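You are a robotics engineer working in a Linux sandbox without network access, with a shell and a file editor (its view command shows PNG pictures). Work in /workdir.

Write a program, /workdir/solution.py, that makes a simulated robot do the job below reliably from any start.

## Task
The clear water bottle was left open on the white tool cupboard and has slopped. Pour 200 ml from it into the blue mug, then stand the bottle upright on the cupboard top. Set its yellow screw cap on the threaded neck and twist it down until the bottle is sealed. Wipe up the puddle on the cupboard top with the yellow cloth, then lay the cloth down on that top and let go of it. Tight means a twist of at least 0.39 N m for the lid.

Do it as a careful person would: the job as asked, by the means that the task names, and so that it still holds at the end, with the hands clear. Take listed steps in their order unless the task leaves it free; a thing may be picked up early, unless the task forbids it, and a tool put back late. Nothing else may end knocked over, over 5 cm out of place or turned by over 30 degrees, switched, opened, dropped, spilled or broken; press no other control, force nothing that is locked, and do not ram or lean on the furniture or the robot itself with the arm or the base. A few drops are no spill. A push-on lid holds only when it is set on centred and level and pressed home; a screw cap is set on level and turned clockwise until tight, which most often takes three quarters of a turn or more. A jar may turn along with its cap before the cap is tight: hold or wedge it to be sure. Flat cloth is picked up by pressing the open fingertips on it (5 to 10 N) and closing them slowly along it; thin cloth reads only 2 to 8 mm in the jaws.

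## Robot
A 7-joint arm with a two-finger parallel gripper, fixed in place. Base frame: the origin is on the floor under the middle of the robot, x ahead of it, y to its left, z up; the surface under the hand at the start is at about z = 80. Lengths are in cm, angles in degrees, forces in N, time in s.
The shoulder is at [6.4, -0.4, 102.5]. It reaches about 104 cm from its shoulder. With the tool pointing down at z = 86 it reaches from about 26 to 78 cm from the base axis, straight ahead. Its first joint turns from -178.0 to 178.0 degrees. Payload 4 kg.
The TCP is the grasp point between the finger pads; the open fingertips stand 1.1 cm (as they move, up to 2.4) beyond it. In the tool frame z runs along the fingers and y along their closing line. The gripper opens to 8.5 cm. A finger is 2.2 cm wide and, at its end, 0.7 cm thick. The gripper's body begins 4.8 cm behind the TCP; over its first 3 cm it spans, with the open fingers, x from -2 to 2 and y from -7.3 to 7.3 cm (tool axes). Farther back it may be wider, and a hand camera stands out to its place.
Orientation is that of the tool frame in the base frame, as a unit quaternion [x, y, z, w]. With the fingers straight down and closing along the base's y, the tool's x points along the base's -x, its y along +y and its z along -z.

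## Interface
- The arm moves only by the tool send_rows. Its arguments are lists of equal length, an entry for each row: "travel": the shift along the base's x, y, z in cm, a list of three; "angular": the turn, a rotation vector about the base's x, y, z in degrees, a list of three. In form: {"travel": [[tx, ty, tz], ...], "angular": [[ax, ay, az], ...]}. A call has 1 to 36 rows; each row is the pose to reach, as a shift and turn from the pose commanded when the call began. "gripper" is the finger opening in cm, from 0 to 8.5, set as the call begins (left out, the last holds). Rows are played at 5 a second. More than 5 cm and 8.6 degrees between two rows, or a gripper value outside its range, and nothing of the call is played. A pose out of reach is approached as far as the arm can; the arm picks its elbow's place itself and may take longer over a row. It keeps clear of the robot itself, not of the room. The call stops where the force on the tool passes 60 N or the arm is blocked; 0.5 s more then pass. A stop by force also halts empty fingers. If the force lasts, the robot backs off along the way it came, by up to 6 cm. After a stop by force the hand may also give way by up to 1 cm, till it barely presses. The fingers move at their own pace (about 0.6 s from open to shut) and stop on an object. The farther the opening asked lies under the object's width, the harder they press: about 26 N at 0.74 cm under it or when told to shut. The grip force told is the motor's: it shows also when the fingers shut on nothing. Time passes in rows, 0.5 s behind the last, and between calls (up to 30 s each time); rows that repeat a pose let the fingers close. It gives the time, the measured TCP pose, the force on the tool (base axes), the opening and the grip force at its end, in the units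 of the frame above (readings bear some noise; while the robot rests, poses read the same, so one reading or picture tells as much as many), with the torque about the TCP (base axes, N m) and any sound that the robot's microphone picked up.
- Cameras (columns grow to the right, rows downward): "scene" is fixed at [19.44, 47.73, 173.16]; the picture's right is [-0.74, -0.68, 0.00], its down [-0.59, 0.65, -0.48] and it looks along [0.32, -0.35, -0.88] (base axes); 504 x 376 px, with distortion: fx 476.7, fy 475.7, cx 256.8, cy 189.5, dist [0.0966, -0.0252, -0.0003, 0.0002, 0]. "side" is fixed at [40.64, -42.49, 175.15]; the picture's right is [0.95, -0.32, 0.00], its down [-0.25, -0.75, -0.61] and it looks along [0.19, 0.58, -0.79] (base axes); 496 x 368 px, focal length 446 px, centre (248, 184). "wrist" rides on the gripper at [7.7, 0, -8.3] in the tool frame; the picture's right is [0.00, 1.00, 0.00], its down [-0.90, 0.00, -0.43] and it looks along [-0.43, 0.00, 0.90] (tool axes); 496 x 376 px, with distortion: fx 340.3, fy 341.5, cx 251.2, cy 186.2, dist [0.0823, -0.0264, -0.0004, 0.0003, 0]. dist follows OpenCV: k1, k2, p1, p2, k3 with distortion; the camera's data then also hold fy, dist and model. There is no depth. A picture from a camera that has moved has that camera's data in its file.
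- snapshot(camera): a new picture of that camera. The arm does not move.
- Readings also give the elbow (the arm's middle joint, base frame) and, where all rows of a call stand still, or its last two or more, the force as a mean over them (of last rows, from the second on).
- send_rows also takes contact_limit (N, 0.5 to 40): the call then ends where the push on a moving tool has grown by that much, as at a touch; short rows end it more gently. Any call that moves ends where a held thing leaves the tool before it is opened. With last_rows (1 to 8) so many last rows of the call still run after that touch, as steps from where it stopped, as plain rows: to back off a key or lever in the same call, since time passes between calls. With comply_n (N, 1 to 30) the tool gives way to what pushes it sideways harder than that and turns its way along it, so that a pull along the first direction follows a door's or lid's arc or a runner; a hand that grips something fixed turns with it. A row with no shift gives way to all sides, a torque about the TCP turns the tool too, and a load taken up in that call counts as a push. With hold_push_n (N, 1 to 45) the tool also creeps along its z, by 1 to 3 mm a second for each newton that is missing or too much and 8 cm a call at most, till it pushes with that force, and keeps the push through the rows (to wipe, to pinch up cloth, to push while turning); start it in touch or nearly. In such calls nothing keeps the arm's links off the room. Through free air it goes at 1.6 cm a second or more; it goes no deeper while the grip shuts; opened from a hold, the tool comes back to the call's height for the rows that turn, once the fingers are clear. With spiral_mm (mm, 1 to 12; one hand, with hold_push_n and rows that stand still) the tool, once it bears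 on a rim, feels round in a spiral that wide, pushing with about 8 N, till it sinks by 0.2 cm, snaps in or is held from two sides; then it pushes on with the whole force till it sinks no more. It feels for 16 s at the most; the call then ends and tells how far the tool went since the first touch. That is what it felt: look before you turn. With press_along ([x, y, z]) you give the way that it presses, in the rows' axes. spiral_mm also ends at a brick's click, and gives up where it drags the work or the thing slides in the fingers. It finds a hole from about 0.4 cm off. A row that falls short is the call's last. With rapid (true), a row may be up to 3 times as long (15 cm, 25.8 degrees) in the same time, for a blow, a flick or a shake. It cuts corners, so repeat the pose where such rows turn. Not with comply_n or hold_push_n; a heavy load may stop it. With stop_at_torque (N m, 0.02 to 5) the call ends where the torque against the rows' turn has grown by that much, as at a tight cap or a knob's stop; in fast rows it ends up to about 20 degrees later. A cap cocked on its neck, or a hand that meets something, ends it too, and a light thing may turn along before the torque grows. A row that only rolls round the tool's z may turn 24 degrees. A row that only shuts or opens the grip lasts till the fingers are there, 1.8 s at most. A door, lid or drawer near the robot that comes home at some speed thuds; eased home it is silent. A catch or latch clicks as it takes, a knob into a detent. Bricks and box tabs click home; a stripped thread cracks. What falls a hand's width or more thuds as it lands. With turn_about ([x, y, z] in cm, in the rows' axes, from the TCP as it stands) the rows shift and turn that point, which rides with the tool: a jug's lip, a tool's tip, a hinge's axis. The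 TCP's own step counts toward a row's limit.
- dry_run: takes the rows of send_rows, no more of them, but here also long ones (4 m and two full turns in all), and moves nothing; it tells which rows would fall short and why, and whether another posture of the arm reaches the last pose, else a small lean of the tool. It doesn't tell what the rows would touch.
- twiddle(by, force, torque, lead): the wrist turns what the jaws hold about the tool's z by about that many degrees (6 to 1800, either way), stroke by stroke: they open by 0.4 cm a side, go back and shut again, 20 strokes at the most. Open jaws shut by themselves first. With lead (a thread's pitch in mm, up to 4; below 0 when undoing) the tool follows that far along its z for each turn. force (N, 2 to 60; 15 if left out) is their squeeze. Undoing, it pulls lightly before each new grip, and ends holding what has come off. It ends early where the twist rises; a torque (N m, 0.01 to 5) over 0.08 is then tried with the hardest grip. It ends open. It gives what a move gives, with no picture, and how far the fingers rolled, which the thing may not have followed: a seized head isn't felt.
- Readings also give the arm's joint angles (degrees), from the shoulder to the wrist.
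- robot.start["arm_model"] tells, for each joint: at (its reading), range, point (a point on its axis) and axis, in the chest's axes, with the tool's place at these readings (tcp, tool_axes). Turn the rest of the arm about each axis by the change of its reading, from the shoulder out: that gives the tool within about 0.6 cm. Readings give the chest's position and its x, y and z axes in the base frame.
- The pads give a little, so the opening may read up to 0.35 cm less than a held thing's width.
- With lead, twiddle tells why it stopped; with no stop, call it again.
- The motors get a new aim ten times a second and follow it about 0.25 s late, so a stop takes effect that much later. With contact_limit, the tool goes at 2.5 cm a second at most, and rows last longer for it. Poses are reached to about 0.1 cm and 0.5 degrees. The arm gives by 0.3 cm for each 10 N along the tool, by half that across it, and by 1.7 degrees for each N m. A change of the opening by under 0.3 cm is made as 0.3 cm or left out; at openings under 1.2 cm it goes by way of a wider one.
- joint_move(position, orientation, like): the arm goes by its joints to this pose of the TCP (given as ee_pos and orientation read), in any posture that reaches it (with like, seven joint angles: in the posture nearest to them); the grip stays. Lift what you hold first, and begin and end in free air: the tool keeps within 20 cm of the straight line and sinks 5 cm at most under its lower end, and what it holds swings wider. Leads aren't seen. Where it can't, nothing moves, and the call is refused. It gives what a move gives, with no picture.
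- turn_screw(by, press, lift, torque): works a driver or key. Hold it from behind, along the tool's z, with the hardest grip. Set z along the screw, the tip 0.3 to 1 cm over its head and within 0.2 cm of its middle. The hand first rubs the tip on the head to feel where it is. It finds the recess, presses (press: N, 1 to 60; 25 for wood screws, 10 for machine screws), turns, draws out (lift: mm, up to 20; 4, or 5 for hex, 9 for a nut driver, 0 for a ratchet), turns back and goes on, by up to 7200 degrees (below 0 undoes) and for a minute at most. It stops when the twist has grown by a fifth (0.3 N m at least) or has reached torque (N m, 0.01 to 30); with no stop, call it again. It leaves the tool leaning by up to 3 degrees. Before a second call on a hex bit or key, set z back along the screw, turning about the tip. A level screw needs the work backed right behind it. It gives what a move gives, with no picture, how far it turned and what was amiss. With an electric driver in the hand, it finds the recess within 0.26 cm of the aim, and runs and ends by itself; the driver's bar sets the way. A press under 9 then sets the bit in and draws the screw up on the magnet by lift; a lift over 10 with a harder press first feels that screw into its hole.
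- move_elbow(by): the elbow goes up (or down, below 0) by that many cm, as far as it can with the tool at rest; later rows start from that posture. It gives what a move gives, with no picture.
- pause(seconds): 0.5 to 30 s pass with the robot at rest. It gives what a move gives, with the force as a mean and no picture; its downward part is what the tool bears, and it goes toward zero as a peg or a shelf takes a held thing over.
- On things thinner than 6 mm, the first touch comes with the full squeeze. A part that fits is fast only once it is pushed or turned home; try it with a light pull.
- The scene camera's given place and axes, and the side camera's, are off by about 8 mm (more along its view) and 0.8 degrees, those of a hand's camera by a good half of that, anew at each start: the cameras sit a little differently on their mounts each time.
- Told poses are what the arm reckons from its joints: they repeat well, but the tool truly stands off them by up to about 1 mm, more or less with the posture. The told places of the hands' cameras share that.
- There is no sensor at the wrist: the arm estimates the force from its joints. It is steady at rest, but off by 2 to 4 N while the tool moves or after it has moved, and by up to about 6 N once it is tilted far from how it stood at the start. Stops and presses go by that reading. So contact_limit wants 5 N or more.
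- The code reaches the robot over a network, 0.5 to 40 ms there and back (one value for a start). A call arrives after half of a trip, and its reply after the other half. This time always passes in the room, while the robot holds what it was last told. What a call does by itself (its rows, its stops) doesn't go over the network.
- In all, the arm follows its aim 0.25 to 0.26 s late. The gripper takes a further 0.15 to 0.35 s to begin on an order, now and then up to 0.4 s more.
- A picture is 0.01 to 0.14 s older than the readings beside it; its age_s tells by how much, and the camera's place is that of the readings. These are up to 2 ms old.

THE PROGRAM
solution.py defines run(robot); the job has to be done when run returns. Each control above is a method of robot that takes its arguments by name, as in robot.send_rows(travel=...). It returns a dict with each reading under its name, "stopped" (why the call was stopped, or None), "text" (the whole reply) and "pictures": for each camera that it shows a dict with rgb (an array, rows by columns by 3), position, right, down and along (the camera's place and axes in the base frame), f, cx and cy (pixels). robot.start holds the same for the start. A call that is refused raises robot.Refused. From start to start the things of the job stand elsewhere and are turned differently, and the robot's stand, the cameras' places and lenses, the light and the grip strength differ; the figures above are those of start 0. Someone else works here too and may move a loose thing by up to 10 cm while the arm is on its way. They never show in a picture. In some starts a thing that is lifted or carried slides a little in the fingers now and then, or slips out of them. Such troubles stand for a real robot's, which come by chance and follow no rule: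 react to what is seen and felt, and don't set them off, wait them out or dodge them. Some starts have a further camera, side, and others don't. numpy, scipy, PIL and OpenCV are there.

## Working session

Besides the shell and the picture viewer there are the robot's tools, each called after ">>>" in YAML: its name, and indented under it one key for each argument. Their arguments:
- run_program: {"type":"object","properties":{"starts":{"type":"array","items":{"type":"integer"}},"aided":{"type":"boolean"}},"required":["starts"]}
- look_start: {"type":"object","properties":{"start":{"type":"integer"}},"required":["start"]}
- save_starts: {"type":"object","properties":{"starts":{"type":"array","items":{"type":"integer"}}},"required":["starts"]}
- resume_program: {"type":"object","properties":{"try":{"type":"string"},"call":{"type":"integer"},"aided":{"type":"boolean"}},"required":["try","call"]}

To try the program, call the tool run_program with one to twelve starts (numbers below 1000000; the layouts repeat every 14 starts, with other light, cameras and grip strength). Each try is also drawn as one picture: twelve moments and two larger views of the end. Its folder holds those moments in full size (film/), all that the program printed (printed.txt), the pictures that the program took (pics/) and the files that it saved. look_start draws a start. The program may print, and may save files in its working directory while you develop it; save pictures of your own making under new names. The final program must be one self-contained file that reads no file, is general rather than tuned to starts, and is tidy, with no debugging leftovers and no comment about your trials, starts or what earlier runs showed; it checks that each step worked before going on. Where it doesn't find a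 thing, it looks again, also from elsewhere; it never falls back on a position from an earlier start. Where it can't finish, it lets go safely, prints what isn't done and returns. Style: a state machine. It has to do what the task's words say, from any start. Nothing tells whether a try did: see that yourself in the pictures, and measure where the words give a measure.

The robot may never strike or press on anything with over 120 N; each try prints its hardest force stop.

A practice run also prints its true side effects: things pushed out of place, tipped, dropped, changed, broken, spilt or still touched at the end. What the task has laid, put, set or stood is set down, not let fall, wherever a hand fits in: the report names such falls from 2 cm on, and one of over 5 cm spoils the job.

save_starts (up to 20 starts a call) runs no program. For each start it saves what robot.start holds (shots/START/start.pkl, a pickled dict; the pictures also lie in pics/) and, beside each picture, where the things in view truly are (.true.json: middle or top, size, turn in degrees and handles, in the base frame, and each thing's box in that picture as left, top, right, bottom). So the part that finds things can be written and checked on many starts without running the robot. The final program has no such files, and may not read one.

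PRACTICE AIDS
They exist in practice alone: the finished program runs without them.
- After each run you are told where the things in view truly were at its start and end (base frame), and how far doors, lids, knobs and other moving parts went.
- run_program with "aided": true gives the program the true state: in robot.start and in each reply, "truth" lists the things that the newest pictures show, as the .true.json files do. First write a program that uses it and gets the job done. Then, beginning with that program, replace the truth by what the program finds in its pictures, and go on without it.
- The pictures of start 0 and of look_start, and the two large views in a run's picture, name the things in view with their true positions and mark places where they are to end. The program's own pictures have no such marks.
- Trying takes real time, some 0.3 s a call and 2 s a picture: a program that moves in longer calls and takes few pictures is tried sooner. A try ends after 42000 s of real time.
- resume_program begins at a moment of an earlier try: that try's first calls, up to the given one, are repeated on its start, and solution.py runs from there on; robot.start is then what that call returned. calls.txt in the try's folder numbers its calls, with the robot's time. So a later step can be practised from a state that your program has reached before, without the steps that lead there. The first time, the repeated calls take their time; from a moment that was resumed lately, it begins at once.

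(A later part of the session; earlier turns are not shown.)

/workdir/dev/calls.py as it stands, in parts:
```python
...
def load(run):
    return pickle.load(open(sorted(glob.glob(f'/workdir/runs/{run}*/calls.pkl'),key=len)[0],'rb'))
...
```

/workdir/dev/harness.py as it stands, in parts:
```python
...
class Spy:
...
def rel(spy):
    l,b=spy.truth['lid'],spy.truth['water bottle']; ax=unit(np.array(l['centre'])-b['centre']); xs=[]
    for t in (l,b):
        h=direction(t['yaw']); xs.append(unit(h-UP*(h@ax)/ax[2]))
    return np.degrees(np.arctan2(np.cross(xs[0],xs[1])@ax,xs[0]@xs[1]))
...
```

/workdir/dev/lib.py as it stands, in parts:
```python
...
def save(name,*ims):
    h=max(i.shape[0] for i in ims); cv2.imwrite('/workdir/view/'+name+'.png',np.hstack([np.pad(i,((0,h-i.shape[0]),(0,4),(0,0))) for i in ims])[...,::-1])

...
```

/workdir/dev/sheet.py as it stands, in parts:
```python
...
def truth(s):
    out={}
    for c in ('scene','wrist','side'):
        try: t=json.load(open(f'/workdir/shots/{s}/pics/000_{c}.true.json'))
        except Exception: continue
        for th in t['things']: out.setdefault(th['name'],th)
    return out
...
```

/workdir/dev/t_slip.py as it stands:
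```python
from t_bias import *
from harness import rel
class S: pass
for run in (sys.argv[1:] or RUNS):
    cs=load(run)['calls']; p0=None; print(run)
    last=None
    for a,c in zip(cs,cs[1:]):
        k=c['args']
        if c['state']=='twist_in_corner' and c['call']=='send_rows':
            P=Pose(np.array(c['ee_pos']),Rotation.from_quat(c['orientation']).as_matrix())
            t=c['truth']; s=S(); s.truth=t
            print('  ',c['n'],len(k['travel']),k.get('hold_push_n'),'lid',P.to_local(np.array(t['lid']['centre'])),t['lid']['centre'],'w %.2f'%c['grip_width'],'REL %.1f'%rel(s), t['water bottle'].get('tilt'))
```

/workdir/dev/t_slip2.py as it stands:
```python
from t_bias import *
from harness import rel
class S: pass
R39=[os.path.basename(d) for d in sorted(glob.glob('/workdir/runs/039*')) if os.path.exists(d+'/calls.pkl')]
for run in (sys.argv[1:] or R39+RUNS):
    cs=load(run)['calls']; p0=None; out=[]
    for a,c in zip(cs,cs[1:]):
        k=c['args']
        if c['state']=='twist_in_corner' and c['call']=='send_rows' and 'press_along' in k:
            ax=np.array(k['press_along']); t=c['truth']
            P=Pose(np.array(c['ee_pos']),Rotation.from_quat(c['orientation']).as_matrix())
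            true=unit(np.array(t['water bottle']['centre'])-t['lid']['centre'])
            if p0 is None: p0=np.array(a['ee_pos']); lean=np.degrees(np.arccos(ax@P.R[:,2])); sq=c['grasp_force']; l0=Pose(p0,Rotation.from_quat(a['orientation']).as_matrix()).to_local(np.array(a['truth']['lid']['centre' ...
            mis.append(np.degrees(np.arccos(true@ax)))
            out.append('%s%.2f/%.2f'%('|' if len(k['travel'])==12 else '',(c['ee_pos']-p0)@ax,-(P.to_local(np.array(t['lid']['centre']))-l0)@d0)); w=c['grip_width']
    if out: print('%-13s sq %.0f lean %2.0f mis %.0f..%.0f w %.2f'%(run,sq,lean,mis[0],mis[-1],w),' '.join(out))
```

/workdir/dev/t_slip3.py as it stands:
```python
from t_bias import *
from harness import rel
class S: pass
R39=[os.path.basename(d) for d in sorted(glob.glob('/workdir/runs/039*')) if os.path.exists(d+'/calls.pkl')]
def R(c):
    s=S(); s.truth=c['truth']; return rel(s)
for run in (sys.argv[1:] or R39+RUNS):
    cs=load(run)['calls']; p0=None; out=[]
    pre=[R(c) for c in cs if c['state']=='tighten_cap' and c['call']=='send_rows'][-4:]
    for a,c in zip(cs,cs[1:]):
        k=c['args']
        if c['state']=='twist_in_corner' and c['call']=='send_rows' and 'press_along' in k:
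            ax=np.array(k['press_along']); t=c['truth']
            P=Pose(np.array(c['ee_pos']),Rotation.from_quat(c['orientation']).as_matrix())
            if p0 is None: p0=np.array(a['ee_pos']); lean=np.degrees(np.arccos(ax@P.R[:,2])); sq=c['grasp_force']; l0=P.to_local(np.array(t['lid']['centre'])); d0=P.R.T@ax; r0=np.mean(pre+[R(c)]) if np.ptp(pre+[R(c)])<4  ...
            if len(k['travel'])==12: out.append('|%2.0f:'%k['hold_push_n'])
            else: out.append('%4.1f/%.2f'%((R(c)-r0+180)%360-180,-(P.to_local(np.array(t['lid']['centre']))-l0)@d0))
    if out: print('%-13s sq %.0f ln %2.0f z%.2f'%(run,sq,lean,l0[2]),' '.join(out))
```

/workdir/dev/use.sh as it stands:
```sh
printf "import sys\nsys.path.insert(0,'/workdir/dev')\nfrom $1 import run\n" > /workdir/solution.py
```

View /workdir/runs/070_start2009/film.png

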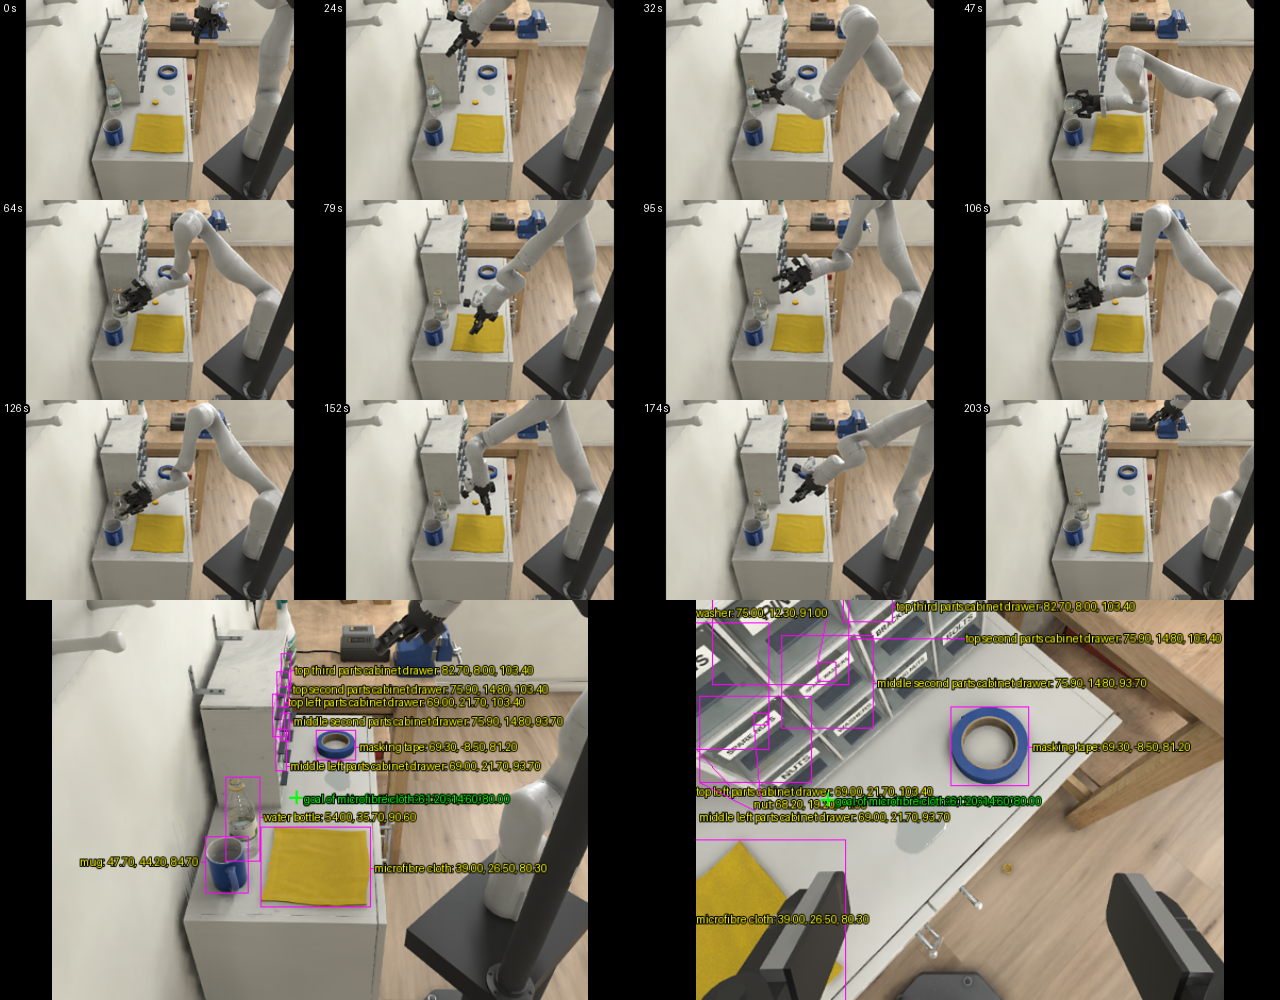

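```bash
cd /workdir/dev; cat pics.py | head -20; python3 - <<'E'
from PIL import Image
import json
ns=['109','113','118','122']
ims=[Image.open(f'/workdir/runs/070_start2009/pics/{n}_wrist.png') for n in ns]
W,H=ims[0].size; m=Image.new('RGB',(2*W,2*H))
for i,im in enumerate(ims): m.paste(im,((i%2)*W,(i//2)*H))
m.save('/workdir/view/f2009.png')
for n in ns: print(n,json.load(open(f'/workdir/runs/070_start2009/pics/{n}_wrist.json'))['position'])
E
sed -n 268,400p ../src/p5_job.py
```

```text
"""pics.py run name scale cols n n n : montage of the snapshots at these calls"""
import sys,cv2,numpy as np
from calls import load
d=load(sys.argv[1]); sc=float(sys.argv[3]); cols=int(sys.argv[4]); ims=[]
for n in map(int,sys.argv[5:]):
    c=d['calls'][n-1]; im=np.ascontiguousarray(np.asarray(c['pic']['rgb'])[...,::-1]); im=cv2.resize(im,(int(496*sc),int(376*sc)),interpolation=cv2.INTER_CUBIC)
    cv2.putText(im,str(n),(4,16),0,0.55,(0,0,255),2); ims.append(im)
while len(ims)%cols: ims.append(ims[0]*0)
cv2.imwrite('/workdir/view/%s.png'%sys.argv[2],np.vstack([np.hstack(ims[i:i+cols]) for i in range(0,len(ims),cols)]))
109 [44.16, 30.26, 106.34]
113 [36.28, 44.84, 107.29]
118 [54.97, 17.91, 99.64]
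122 [54.91, 17.96, 93.17]
            else:
                arm.rest()
                flow.weighed(arm.force[2], true_tilt(), arm.time)
                weighings += 1
        wait = np.abs(flow.outcomes(0, flow.ROW * np.arange(7)) - wanted).argmin()
        return turn([tilt] * wait + [tilt - flow.BACK * row for row in range(1, 7)], 6)

    def stand_bottle(self):
        plan = self.need(self.moves.stand(), "stand the bottle up")
        if not self.carry(plan.detail):
            return self.save_bottle
        self.set_down(plan.path[0].height)
        self.leave_bottle()
        return self.take_bottle if self.to_pour or self.room.bottle_may_lean() else self.check_mug

    def check_mug(self):
        """Reads the mug's level until two views agree; what is missing is poured after."""
        reckoned, readings = self.in_mug, []
        for turn, pitch in ((10, 54), (-35, 58), (-60, 52), (35, 62)):
            view = self.look_at(at_height(self.room.places["mug"], 7), 24, turn, pitch)
            reading = water_in_mug(view if "mug" in view.found else self.search("mug"))
            if reading is None:
                continue
            if agreeing := [other for other in readings if abs(other - reading) < 6]:
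                self.in_mug = np.mean([reading, *agreeing])
                break
            readings.append(reading)
        if self.in_mug < TARGET_ML - 8 and self.visits["check_mug"] < 4:
            self.eyes.renew_fixed()
            self.eyes.learn_blue()
            self.to_pour, self.flow = True, self.flow.renewed(self.in_mug - reckoned)
            return self.take_bottle
        self.finished("stand the bottle up")
        if abs(self.in_mug - TARGET_ML) < 20:
            self.finished("pour the water")
        print(f"The mug holds {self.in_mug:.0f} ml.")
        return self.take_cap

    # ----------------------------------------------------------------- capping

    def take_cap(self):
        if self.room.cap_lies_open:
            return self.turn_cap_over
        arm, aimed_at = self.arm, self.room.places["cap"]
        plan = self.need(self.moves.pick_cap(), "pick the cap up")
        self.travel(plan, CAP_OPENING)
        shift = self.last_look("cap", aimed_at)
        if shift is None or self.room.cap_lies_open:
            return self.take_cap
        grip, high, self.stroke = plan.detail
        grip = grip.moved(shift)
        arm.move(grip.moved(1.5 * UP), grip.moved(0.5 * UP), grip, grip, step=2.0)
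        arm.settle_at(grip)
        arm.grip(2.5)
        self.held, self.home, self.cap_home = "cap", grip, self.room.places["cap"]
        self.cap_in_hand = arm.pose.to_local(self.cap_home) * [1, 0, 1]
        view = self.eyes.snap()
        self.cap_look = view.yellow * view.paint(cylinder(self.cap_home, CAP_RADIUS + 0.3, CAP_HEIGHT + 0.3, -0.1))
        if not self.holds_cap():
            return self.tip_cap_over if arm.width < 2 * CAP_RADIUS else self.look_for_cap
        self.eyes.forget("cap")
        arm.move(grip.moved(2 * UP), high)
        return self.set_cap

    def tip_cap_over(self):
        """A cap that gives trouble may stand on its edge between the fingers; a light brush lays it flat."""
        if plan := self.moves.brush():
            self.arm.move(*plan.path, step=0.5, contact_limit=8)
        return self.look_for_cap

    def turn_cap_over(self):
        """Turns a cap that has fallen with its open side up, by way of its edge."""
        arm, aimed_at = self.arm, self.room.places["cap"]
        plan = self.need(self.moves.turn_over(), "turn the cap over")
        self.travel(plan, CAP_OPENING)
        shift = self.last_look("cap", aimed_at)
        if shift is None or not self.room.cap_lies_open:
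            return self.take_cap
        grip, first, back, second = plan.detail
        grip = grip.moved(shift)
        for reach, turn in (([grip.moved(-1.5 * grip.R[:, 2]), grip], first), (back, second)):
            arm.move(*reach, reach[-1], step=1.5)
            arm.settle_at(reach[-1])
            arm.grip(2.5)
            self.held, self.home = "cap", reach[-1]
            if not self.holds_cap():
                break
            arm.move(*turn, turn[-1], step=1.5)
            if not self.holds_cap():
                break
            arm.settle_at(turn[-1])
            arm.grip(4.2)
        return self.look_for_cap

    def look_for_cap(self):
        """Takes the hand away from a cap that it has put down or lost."""
        arm = self.arm
        self.eyes.forget("cap")
        self.room.places["cap"] = at_height(arm.pose.to_base([0, 0, fingertip(arm.width)]), 0)
        arm.grip(CAP_OPENING)
        self.held = None
        arm.move(arm.pose.moved(5 * UP))
        self.search("cap")
        return self.take_cap

    def holds_cap(self):
        return 2.85 < self.arm.width < 3.45

    def cap_sits_well(self, view):
        """Whether the cap is still where it was gripped."""
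        return self.holds_cap() and (view.yellow * self.cap_look).sum() > 0.9 * (self.cap_look ** 2).sum()

    def put_cap_back(self):
        """Sets a cap that sits badly in the fingers down again, to take it anew."""
        arm = self.arm
        if not self.holds_cap():
            return self.look_for_cap
        arm.move(arm.pose.raised_to(max(arm.pose.height, BOTTLE_HEIGHT + 5)))
        arm.move(self.home.raised_to(arm.pose.height))
        self.set_down(self.home.height)
        if arm.pose.height < BOTTLE_HEIGHT:
            arm.grip(4.2)
            return self.tip_cap_over
        # Something bears this high up if the cap has caught on the neck and has brought the bottle along.
        return self.cap_is_on if self.holds_cap() else self.look_for_cap

    def over_neck(self, height):
        """Tool pose that holds the cap's underside at that height on the bottle's axis."""
        axes = pointing(self.stroke.heading, 90 - self.stroke.lean)
        return Pose(at_height(self.room.places["bottle"], height) - axes @ self.cap_in_hand, axes)

    def set_cap(self):
        arm, aimed_at = self.arm, self.room.places["bottle"]
```

View /workdir/view/f2009.png

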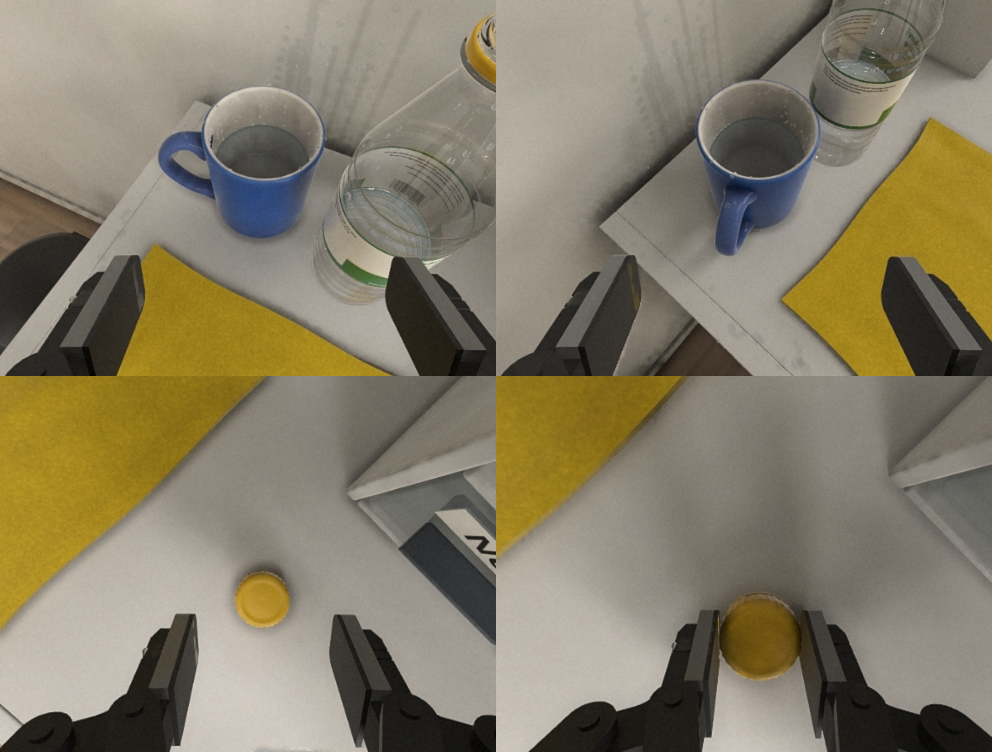

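```bash
cd /workdir/dev; python3 - <<'E'
from PIL import Image
import json
ns=['125','131','133','135']
ims=[Image.open(f'/workdir/runs/070_start2009/pics/{n}_wrist.png') for n in ns]
W,H=ims[0].size; m=Image.new('RGB',(2*W,2*H))
for i,im in enumerate(ims): m.paste(im,((i%2)*W,(i//2)*H))
m.save('/workdir/view/f2009.png')
for n in ns: print(n,json.load(open(f'/workdir/runs/070_start2009/pics/{n}_wrist.json'))['position'])
E
sed -n 1,135p ../src/p5_job.py; sed -n 399,404p ../src/p5_job.py; ls ../runs/070_start2009/film
```

```text
125 [53.31, 35.17, 117.7]
131 [39.83, 27.17, 113.79]
133 [32.41, 29.19, 127.01]
135 [37.36, 14.68, 126.92]
from p4_job import *


# ------------------------------------------------------------------- the job

class Job:
    """The state machine. Each state is a method that returns the next one, or None at the end."""
    VISITS = 15  # to one state, at most
    WEIGHINGS = 4  # between two steps of the tilt
    FIRST_ML = 70  # of the step that starts the flow, at most
    TAPS = 30  # of the cap on the neck after one look, at most

    def __init__(self, robot):
        self.refused = robot.Refused
        self.arm, self.room = Arm(robot), Room()
        self.eyes = Eyes(robot, self.arm, self.room)
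        self.moves = Moves(self.arm, Kinematics(robot.start), self.room)
        self.visits = Counter()
        self.to_do = ["pour the water", "stand the bottle up", "seal the bottle", "wipe up the puddle",
                      "lay the cloth down"]
        self.held = None  # name of what is in the fingers
        self.home = None  # tool pose at which that was picked up
        self.confirmed = False  # whether a thing hidden from the last look was then seen in its place from elsewhere
        self.to_pour = True  # whether the mug is known to need more
        self.flow = Flow(*USUAL_FILL)
        self.in_mug = 0.0
        self.stroke = None  # of the hand on the cap
        self.cap_in_hand = None  # middle of its underside, in the tool frame
        self.cap_look = None  # its yellow in the hand camera's picture
        self.cap_home = None  # where it lay
        self.wedge = None  # the way into the corner

    def run(self):
        state = self.survey
        try:
            while state:
                self.visits[state.__name__] += 1
                if self.visits[state.__name__] > self.VISITS:
                    raise Stuck(f"the step '{state.__name__}' keeps failing")
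                state = state()
        except Exception as trouble:  # whatever it is, nothing may stay in the hand
            print(f"Stopped: {trouble}.")
            self.let_go()
        print(f"Not done: {', '.join(self.to_do)}." if self.to_do else "The job is done.")

    def finished(self, step):
        if step in self.to_do:
            self.to_do.remove(step)

    def let_go(self):
        """Puts what is held back where it came from, and takes the hand away."""
        arm = self.arm
        with suppress(self.refused):
            if self.held:
                arm.move(self.home.raised_to(max(arm.pose.height, self.home.height + 2)), step=1.5, contact_limit=15)
                self.set_down(self.home.height + (2.0 if self.held == "cloth" else 0.0))
                arm.grip(min(arm.width + 2.5, 8.5))
            arm.move(arm.pose.moved(-6 * arm.pose.R[:, 2]), contact_limit=10)

    # ---------------------------------------------------- getting about, looking

    @staticmethod
    def need(plan, aim):
        if plan is None:
            raise Stuck(f"the arm finds no way to {aim}")
        return plan

    def travel(self, plan, opening):
        """Takes the empty hand to where a plan begins."""
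        arm, kinematics = self.arm, self.moves.kinematics
        route = self.moves.planner.joint_route(arm.joints, plan.joints, arm.width)
        for pose, joints in zip([*map(kinematics.pose, route[:-1]), plan.path[0]], route):
            try:
                arrived = arm.swing(pose, joints)
            except self.refused:
                arrived = arm.play([*map(kinematics.pose, np.linspace(arm.joints, joints, 20)[1:-1]), pose, pose],
                                   contact_limit=20)
            if not arrived:
                raise Stuck("the arm was stopped on its way")
        if abs(opening - arm.width) > 0.3:
            arm.grip(opening, rows=2)

    def look_at(self, target, distance, turn=-15, pitch=62, roll=0):
        self.travel(self.need(self.moves.view(self.eyes.pose_for, target, distance, turn, pitch, roll), "look"), 8.5)
        return self.eyes.look()

    def search(self, name):
        """Looks for a thing where it was last, then all over the top; gives the picture that shows it."""
        last, height = self.room.place_of(name), dict(bottle=16.0, mug=5.0).get(name, 0.0)
        spots = [] if last is None else [(last + height * UP, 50 if name == "cloth" else 36, -20, 70)]
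        spots += [(self.room.point(u, v, height / 2), 50, turn, 70)
                  for u, v, turn in ((-22, 5, 0), (-2, -8, -30), (-14, 10, -50), (-26, -8, 20), (20, -8, -45))]
        for spot in spots:
            view = self.look_at(*spot)
            if name in view.found:
                return view
        raise Stuck(f"the {name} is nowhere to be seen")

    def find(self, name):
        """Looks for a thing from here, and else from elsewhere."""
        if name not in self.eyes.look().found:
            self.search(name)

    def last_look(self, name, aimed_at):
        """The small shift that a thing needs after one more look, or None if it has to be planned for anew."""
        before = dict(self.room.places)
        if name not in self.eyes.look().found and not self.confirmed:
            self.search(name)
            self.confirmed = apart(self.room.places[name], aimed_at) < 0.7
            return None
        self.confirmed = False
        shift = self.room.places[name] - aimed_at
        others_stand = all(apart(place, self.room.places[other]) < 1.5 for other, place in before.items())
        return shift if np.linalg.norm(shift) < 0.7 and others_stand else None

    def set_down(self, height):
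        """Lowers what is held until it bears, at a little under that height of the TCP at the latest."""
        arm = self.arm
        for _ in range(3):
            before = arm.force[2]
            if not arm.touch(min(height - 0.25 - arm.pose.height, 0) * UP) or arm.pose.height < height + 0.2:
                return
            if arm.force[2] - before > 5:
                return

    # ------------------------------------------------------------------ survey

    def survey(self):
        """Finds the cupboard and the things on it."""
        eyes, room = self.eyes, self.room
        if not eyes.guess_cupboard():
            return self.look_round
        views = []
        for u, v, h, *how in ((-21, 7, 6, 50, -10, 70, 0), (3, -6, 0, 44, -35, 68, 0), (-23, 11, 9, 42, -40, 60, -90)):
            views.append(self.look_at(room.point(u, v, h), *how))
    def set_cap(self):
        arm, aimed_at = self.arm, self.room.places["bottle"]
        for pose in self.moves.neck_views(self.over_neck(0).R):
            arm.move(pose)
            view = self.eyes.look(skip=("cap",))
            if "bottle" in view.found or not self.holds_cap():
00_0s.png
01_24s.png
02_32s.png
03_47s.png
04_64s.png
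05_79s.png
06_95s.png
07_106s.png
08_126s.png
09_152s.png
10_174s.png
11_203s.png
```

View /workdir/view/f2009.png

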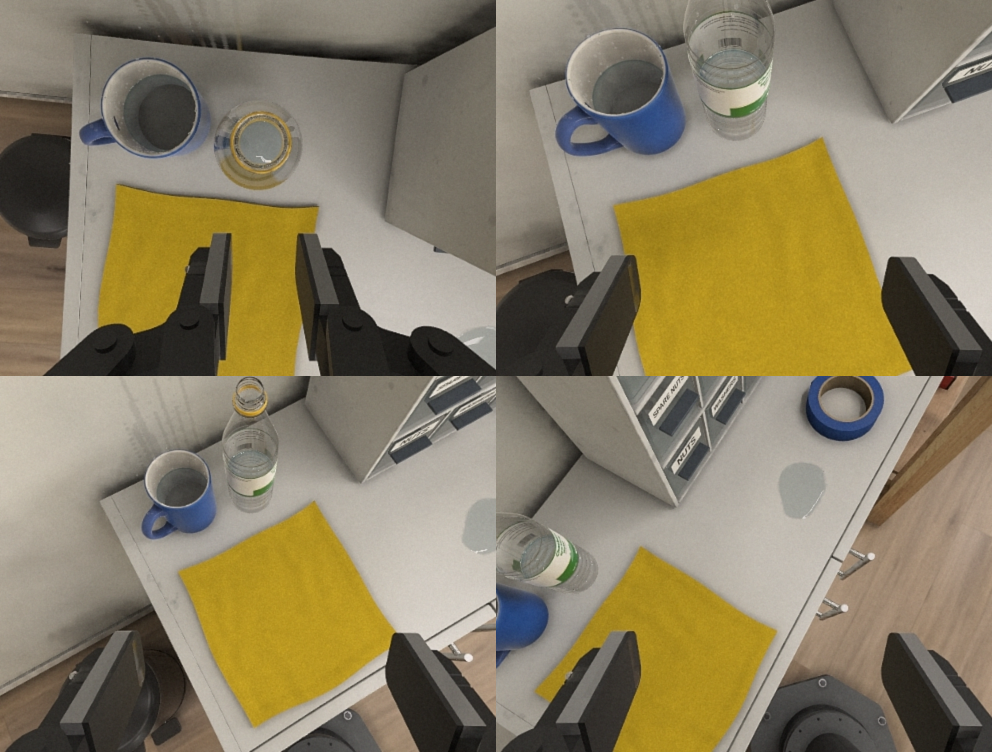

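View /workdir/runs/070_start2012/film.png

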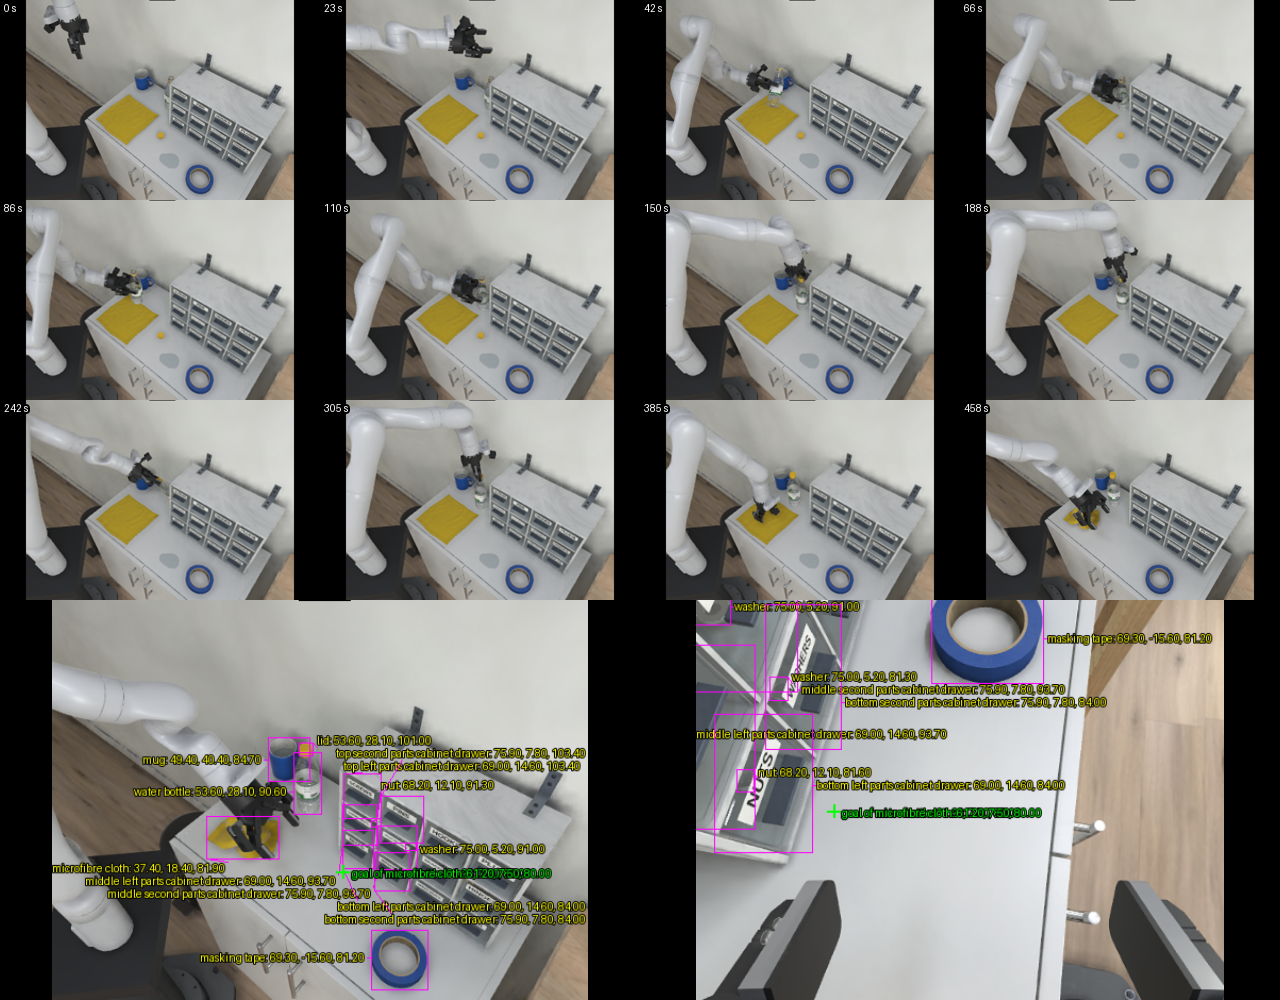

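```bash
cd /workdir; sh dev/use.sh stage1
```

```text
(no output)
```

>>> run_program:
  starts: [2012]
  aided: true

```text
start 2012: the program ran to its end; ended at 366 s after 204 calls; force stops 0; side effects: none; picture: runs/071_start2012/film.png
truly, at the start (base frame, cm): water bottle middle [61.9, 24.9, 90.6], turned 119.0 degrees; mug middle [49.4, 40.4, 84.7], turned -30.0 degrees; tool cupboard top top [61.2, 7.5, 80.0], turned -45.0 degrees; microfibre cloth middle [39.0, 19.4, 80.3], its own corners [[55.3, 19.2, 80.5], [39.9, 35.4, 80.3], [23.4, 19.9, 80.4], [38.9, 3.7, 80.3]], 100% lying open
truly, at the end (base frame, cm): water bottle middle [59.8, 26.0, 90.6], turned -83.0 degrees; mug middle [49.4, 40.4, 84.7], turned -30.0 degrees; tool cupboard top top [61.2, 7.5, 80.0], turned -45.0 degrees; microfibre cloth middle [37.0, 17.7, 81.9], its own corners [[40.2, 18.2, 80.2], [30.7, 19.8, 80.3], [26.3, 18.5, 80.3], [39.1, 13.7, 80.3]], 29% lying open; top left parts cabinet drawer middle [69.0, 14.6, 103.4], slid to 0.0 (shut 0.0, open 12.5); nut middle [68.2, 12.1, 91.3], turned -110.0 degrees; middle left parts cabinet drawer middle [69.0, 14.6, 93.7], slid to 0.0 (shut 0.0, open 12.5); lid middle [59.8, 26.0, 101.0], turned 118.0 degrees; top second parts cabinet drawer middle [75.9, 7.8, 103.4], slid to 0.0 (shut 0.0, open 12.5); washer middle [75.0, 5.2, 91.0], turned -110.0 degrees; middle second parts cabinet drawer middle [75.9, 7.8, 93.7], slid to 0.0 (shut 0.0, open 12.5); bottom left parts cabinet drawer middle [69.0, 14.6, 84.0], slid to 0.0 (shut 0.0, open 12.5); nut middle [68.2, 12.1, 81.6], turned -110.0 degrees; bottom second parts cabinet drawer middle [75.9, 7.8, 84.0], slid to 0.0 (shut 0.0, open 12.5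); washer middle [75.0, 5.2, 81.3], turned -110.0 degrees; masking tape middle [69.3, -15.6, 81.2], turned 135.0 degrees
truly, parts that move: top left parts cabinet drawer slides from 0 (shut) to 125 (open) mm: 0 at the start, 0 to 0 on the way, 0 at the end; top second parts cabinet drawer slides from 0 (shut) to 125 (open) mm: 0 at the start, 0 to 0 on the way, 0 at the end; middle left parts cabinet drawer slides from 0 (shut) to 125 (open) mm: 0 at the start, 0 to 0 on the way, 0 at the end; middle second parts cabinet drawer slides from 0 (shut) to 125 (open) mm: 0 at the start, 0 to 0 on the way, 0 at the end; top third parts cabinet drawer slides from 0 (shut) to 125 (open) mm: 0 at the start, 0 to 0 on the way, 0 at the end; bottom left parts cabinet drawer slides from 0 (shut) to 125 (open) mm: 0 at the start, 0 to 0 on the way, 0 at the end; middle third parts cabinet drawer slides from 0 (shut) to 125 (open) mm: 0 at the start, 0 to 0 on the way, 0 at the end; bottom second parts cabinet drawer slides from 0 (shut) to 125 (open) mm: 0 at the start, 0 to 0 on the way, 0 at the end
The mug holds 197 ml.
The cap took a twist of 0.60 N m.
The job is done.
survey / take_bottle / pour / stand_bottle / check_mug / take_bottle / pour / stand_bottle / check_mug / take_cap / set_cap / cap_is_on / thread_cap / tighten_cap / twist_in_corner / check_puddle / take_cloth / wipe / lay_cloth / check_top
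```

```bash
cd /workdir; cp solution_061.py solution.py; r=$(ls -d runs/07*_start2012 | tail -1); cut -c1-140 $r/log.txt; cd dev; python3 t_slip2.py $(basename $r); python3 t_slip3.py $(basename $r); python3 t_slip.py $(basename $r) | head -40
```

```text
survey #1-10 t=15 cpu=2 | cap 0.04 mug 0.28 bottle 0.18 tape 0.04
take_bottle #11-20 t=34 cpu=0 | cap 0.11 mug 0.23 tape 0.16 tilt 0 grip 10.5 inhand [0.11 0.02 0.13]
   flow poured 174 fill 359
pour #21-41 t=60 cpu=1 | cap 0.11 mug 0.23 tape 0.16 ML 174 left 185 inhand [0.12 0.02 0.17]
stand_bottle #42-49 t=70 cpu=1 | cap 0.11 mug 0.23 tape 0.16 bottle 0.03 tilt 0 grip 10.5
check_mug #50-55 t=74 cpu=1 | cap 0.12 mug 0.22 tape 0.19 bottle 0.05 ML 178 left 185
take_bottle #56-64 t=85 cpu=0 | cap 0.12 mug 0.22 tape 0.19 tilt 0 grip 10.5 inhand [ 0.12 -0.05  0.07]
   flow poured 22 fill 186
pour #65-76 t=102 cpu=1 | cap 0.12 mug 0.22 tape 0.19 ML 200 left 164 inhand [0.19 0.02 0.14]
stand_bottle #77-84 t=112 cpu=0 | cap 0.12 mug 0.22 tape 0.19 bottle 0.07 tilt 0 grip 10.5
check_mug #85-88 t=116 cpu=1 | cap 0.12 mug 0.20 tape 0.19 bottle 0.06 ML 197 left 164
take_cap #89-96 t=132 cpu=0 | mug 0.20 tape 0.17 bottle 0.07
set_cap #97-107 t=149 cpu=0 | mug 0.20 tape 0.18 bottle 0.15 REL -101.0 lid z 101.3
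cap_is_on #108-110 t=153 cpu=0 | mug 0.20 tape 0.18 bottle 0.05 tilt 0 grip 10.5
thread_cap #111-141 t=214 cpu=1 | mug 0.19 tape 0.17 bottle 0.04 REL 144.0 lid z 101.0
tighten_cap #142-148 t=231 cpu=1 | mug 0.19 tape 0.16 bottle 4.74 REL 144.0 lid z 101.0
   twist 0.60 squeeze 37
twist_in_corner #149-160 t=261 cpu=0 | mug 0.19 tape 0.16 bottle 0.12 REL 159.0 lid z 101.0
check_puddle #161-163 t=271 cpu=1 | mug 0.19 tape 0.17 bottle 0.12
take_cloth #164-178 t=306 cpu=0 | mug 0.19 tape 0.17 bottle 0.12
wipe #179-195 t=348 cpu=0 | mug 0.19 tape 0.17 bottle 0.12
lay_cloth #196-199 t=357 cpu=0 | mug 0.19 tape 0.17 bottle 0.12
check_top #200-204 t=366 cpu=1 | mug 0.18 tape 0.17 bottle 0.12 REL 159.0 lid z 101.0
071_start2012 sq 36 lean 10 mis 1..1 w 3.13 |0.06/-0.01 0.11/-0.02 0.73/0.60
071_start2012 sq 36 ln 10 z1.73 |31: 14.9/-0.01 14.7/0.60
071_start2012
   149 17 None lid [-0.03 -0.01  1.72] [45.5, 26.4, 97.8] w 3.13 REL 144.8 40
   150 25 None lid [-0.   -0.02  1.72] [55.7, 26.4, 97.9] w 3.13 REL 143.9 40
   151 12 30.96 lid [-0.01 -0.06  1.73] [55.8, 26.6, 97.9] w 3.13 REL 145.1 39
   152 9 30.96 lid [-0.01 -0.    1.75] [55.9, 26.7, 97.9] w 3.16 REL 159.3 39
   153 9 30.96 lid [0.2  0.02 1.16] [55.9, 26.7, 97.9] w 3.13 REL 159.1 39
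   154 2 None lid [0.2  0.05 1.06] [55.7, 26.4, 97.9] w 3.13 REL 158.9 39
   155 16 None lid [0.19 0.03 1.14] [45.2, 26.1, 98.1] w 3.13 REL 159.1 39
   156 17 None lid [ 0.19 -0.04  1.11] [59.8, 26.3, 101.7] w 3.13 REL 159.0 1
   157 5 None lid [ 0.19 -0.03  1.1 ] [59.8, 26.3, 101.0] w 3.13 REL 159.0 1
   158 4 None lid [0.35 0.23 1.13] [59.8, 26.0, 101.0] w 4.79 REL 159.0 0
   159 5 None lid [5.5  0.2  7.71] [59.8, 26.0, 101.0] w 4.79 REL 159.0 0
```

```bash
cd /workdir; cat > dev/exp_rel.py <<'E'
from harness import *
def run(robot):
    spy=Spy(robot)
    for cam in ('wrist','scene'): spy.snapshot(camera=cam)
    print('REL %.1f'%rel(spy), spy.truth['lid']['yaw'], spy.truth['water bottle']['yaw'])
E
sh dev/use.sh exp_rel
```

```text
(no output)
```

>>> resume_program:
  try: "070_start2012"
  call: 149
  aided: true

```text
start 2012: the program ran to its end; ended at 220 s after 2 calls; force stops 0; side effects: none; picture: runs/072_start2012/film.png
truly, at the start (base frame, cm): water bottle middle [61.9, 24.9, 90.6], turned 119.0 degrees; mug middle [49.4, 40.4, 84.7], turned -30.0 degrees; tool cupboard top top [61.2, 7.5, 80.0], turned -45.0 degrees; microfibre cloth middle [39.0, 19.4, 80.3], its own corners [[55.3, 19.2, 80.5], [39.9, 35.4, 80.3], [23.4, 19.9, 80.4], [38.9, 3.7, 80.3]], 100% lying open
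truly, at the end (base frame, cm): water bottle middle [57.7, 25.4, 90.6], turned -80.0 degrees; mug middle [49.4, 40.4, 84.7], turned -30.0 degrees; tool cupboard top top [61.2, 7.5, 80.0], turned -45.0 degrees; microfibre cloth middle [39.0, 19.4, 80.3], its own corners [[55.3, 19.2, 80.5], [39.9, 35.4, 80.3], [23.4, 19.9, 80.4], [38.9, 3.7, 80.3]], 100% lying open; lid middle [57.7, 25.4, 101.0], turned 15.0 degrees; top left parts cabinet drawer middle [69.0, 14.6, 103.4], slid to 0.0 (shut 0.0, open 12.5); middle left parts cabinet drawer middle [69.0, 14.6, 93.7], slid to 0.0 (shut 0.0, open 12.5); nut middle [68.2, 12.1, 91.3], turned -110.0 degrees; top second parts cabinet drawer middle [75.9, 7.8, 103.4], slid to 0.0 (shut 0.0, open 12.5); bottom left parts cabinet drawer middle [69.0, 14.6, 84.0], slid to 0.0 (shut 0.0, open 12.5); middle second parts cabinet drawer middle [75.9, 7.8, 93.7], slid to 0.0 (shut 0.0, open 12.5); washer middle [75.0, 5.2, 91.0], turned -110.0 degrees; bottom second parts cabinet drawer middle [75.9, 7.8, 84.0], slid to 0.0 (shut 0.0, open 12.5); top third parts cabinet drawer middle [82.7, 0.9, 103.4], slid to 0.0 (shut 0.0, open 12.5); middle third parts cabinet drawer middle [82.7, 0.9, 93.7], slid to 0.0 (shut 0.0, open 12.5); angle bracket middle [82.8, 1.0, 93.9], turned -135.0 degrees
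truly, parts that move: top left parts cabinet drawer slides from 0 (shut) to 125 (open) mm: 0 at the start, 0 to 0 on the way, 0 at the end; top second parts cabinet drawer slides from 0 (shut) to 125 (open) mm: 0 at the start, 0 to 0 on the way, 0 at the end; middle left parts cabinet drawer slides from 0 (shut) to 125 (open) mm: 0 at the start, 0 to 0 on the way, 0 at the end; middle second parts cabinet drawer slides from 0 (shut) to 125 (open) mm: 0 at the start, 0 to 0 on the way, 0 at the end; top third parts cabinet drawer slides from 0 (shut) to 125 (open) mm: 0 at the start, 0 to 0 on the way, 0 at the end; bottom left parts cabinet drawer slides from 0 (shut) to 125 (open) mm: 0 at the start, 0 to 0 on the way, 0 at the end; middle third parts cabinet drawer slides from 0 (shut) to 125 (open) mm: 0 at the start, 0 to 0 on the way, 0 at the end; bottom second parts cabinet drawer slides from 0 (shut) to 125 (open) mm: 0 at the start, 0 to 0 on the way, 0 at the end
REL -95.0 15.0 -80.0
```

```bash
cd /workdir; cp solution_061.py solution.py; python3 - <<'E'
import pickle,numpy as np,glob
np.set_printoptions(precision=3,suppress=True,linewidth=200)
o=np.array(pickle.load(open(sorted(glob.glob('runs/*/kcal.pkl'))[-1],'rb')))
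m=o[o[:,0]<5]; r=[m[:,k]-np.polyval(np.polyfit(m[:,2],m[:,k],1),m[:,2]) for k in (3,4)]
print(np.std(r,axis=1),np.corrcoef(r)[0,1])
E
```

```text
[0.07  0.143] -0.09164721615370007
```

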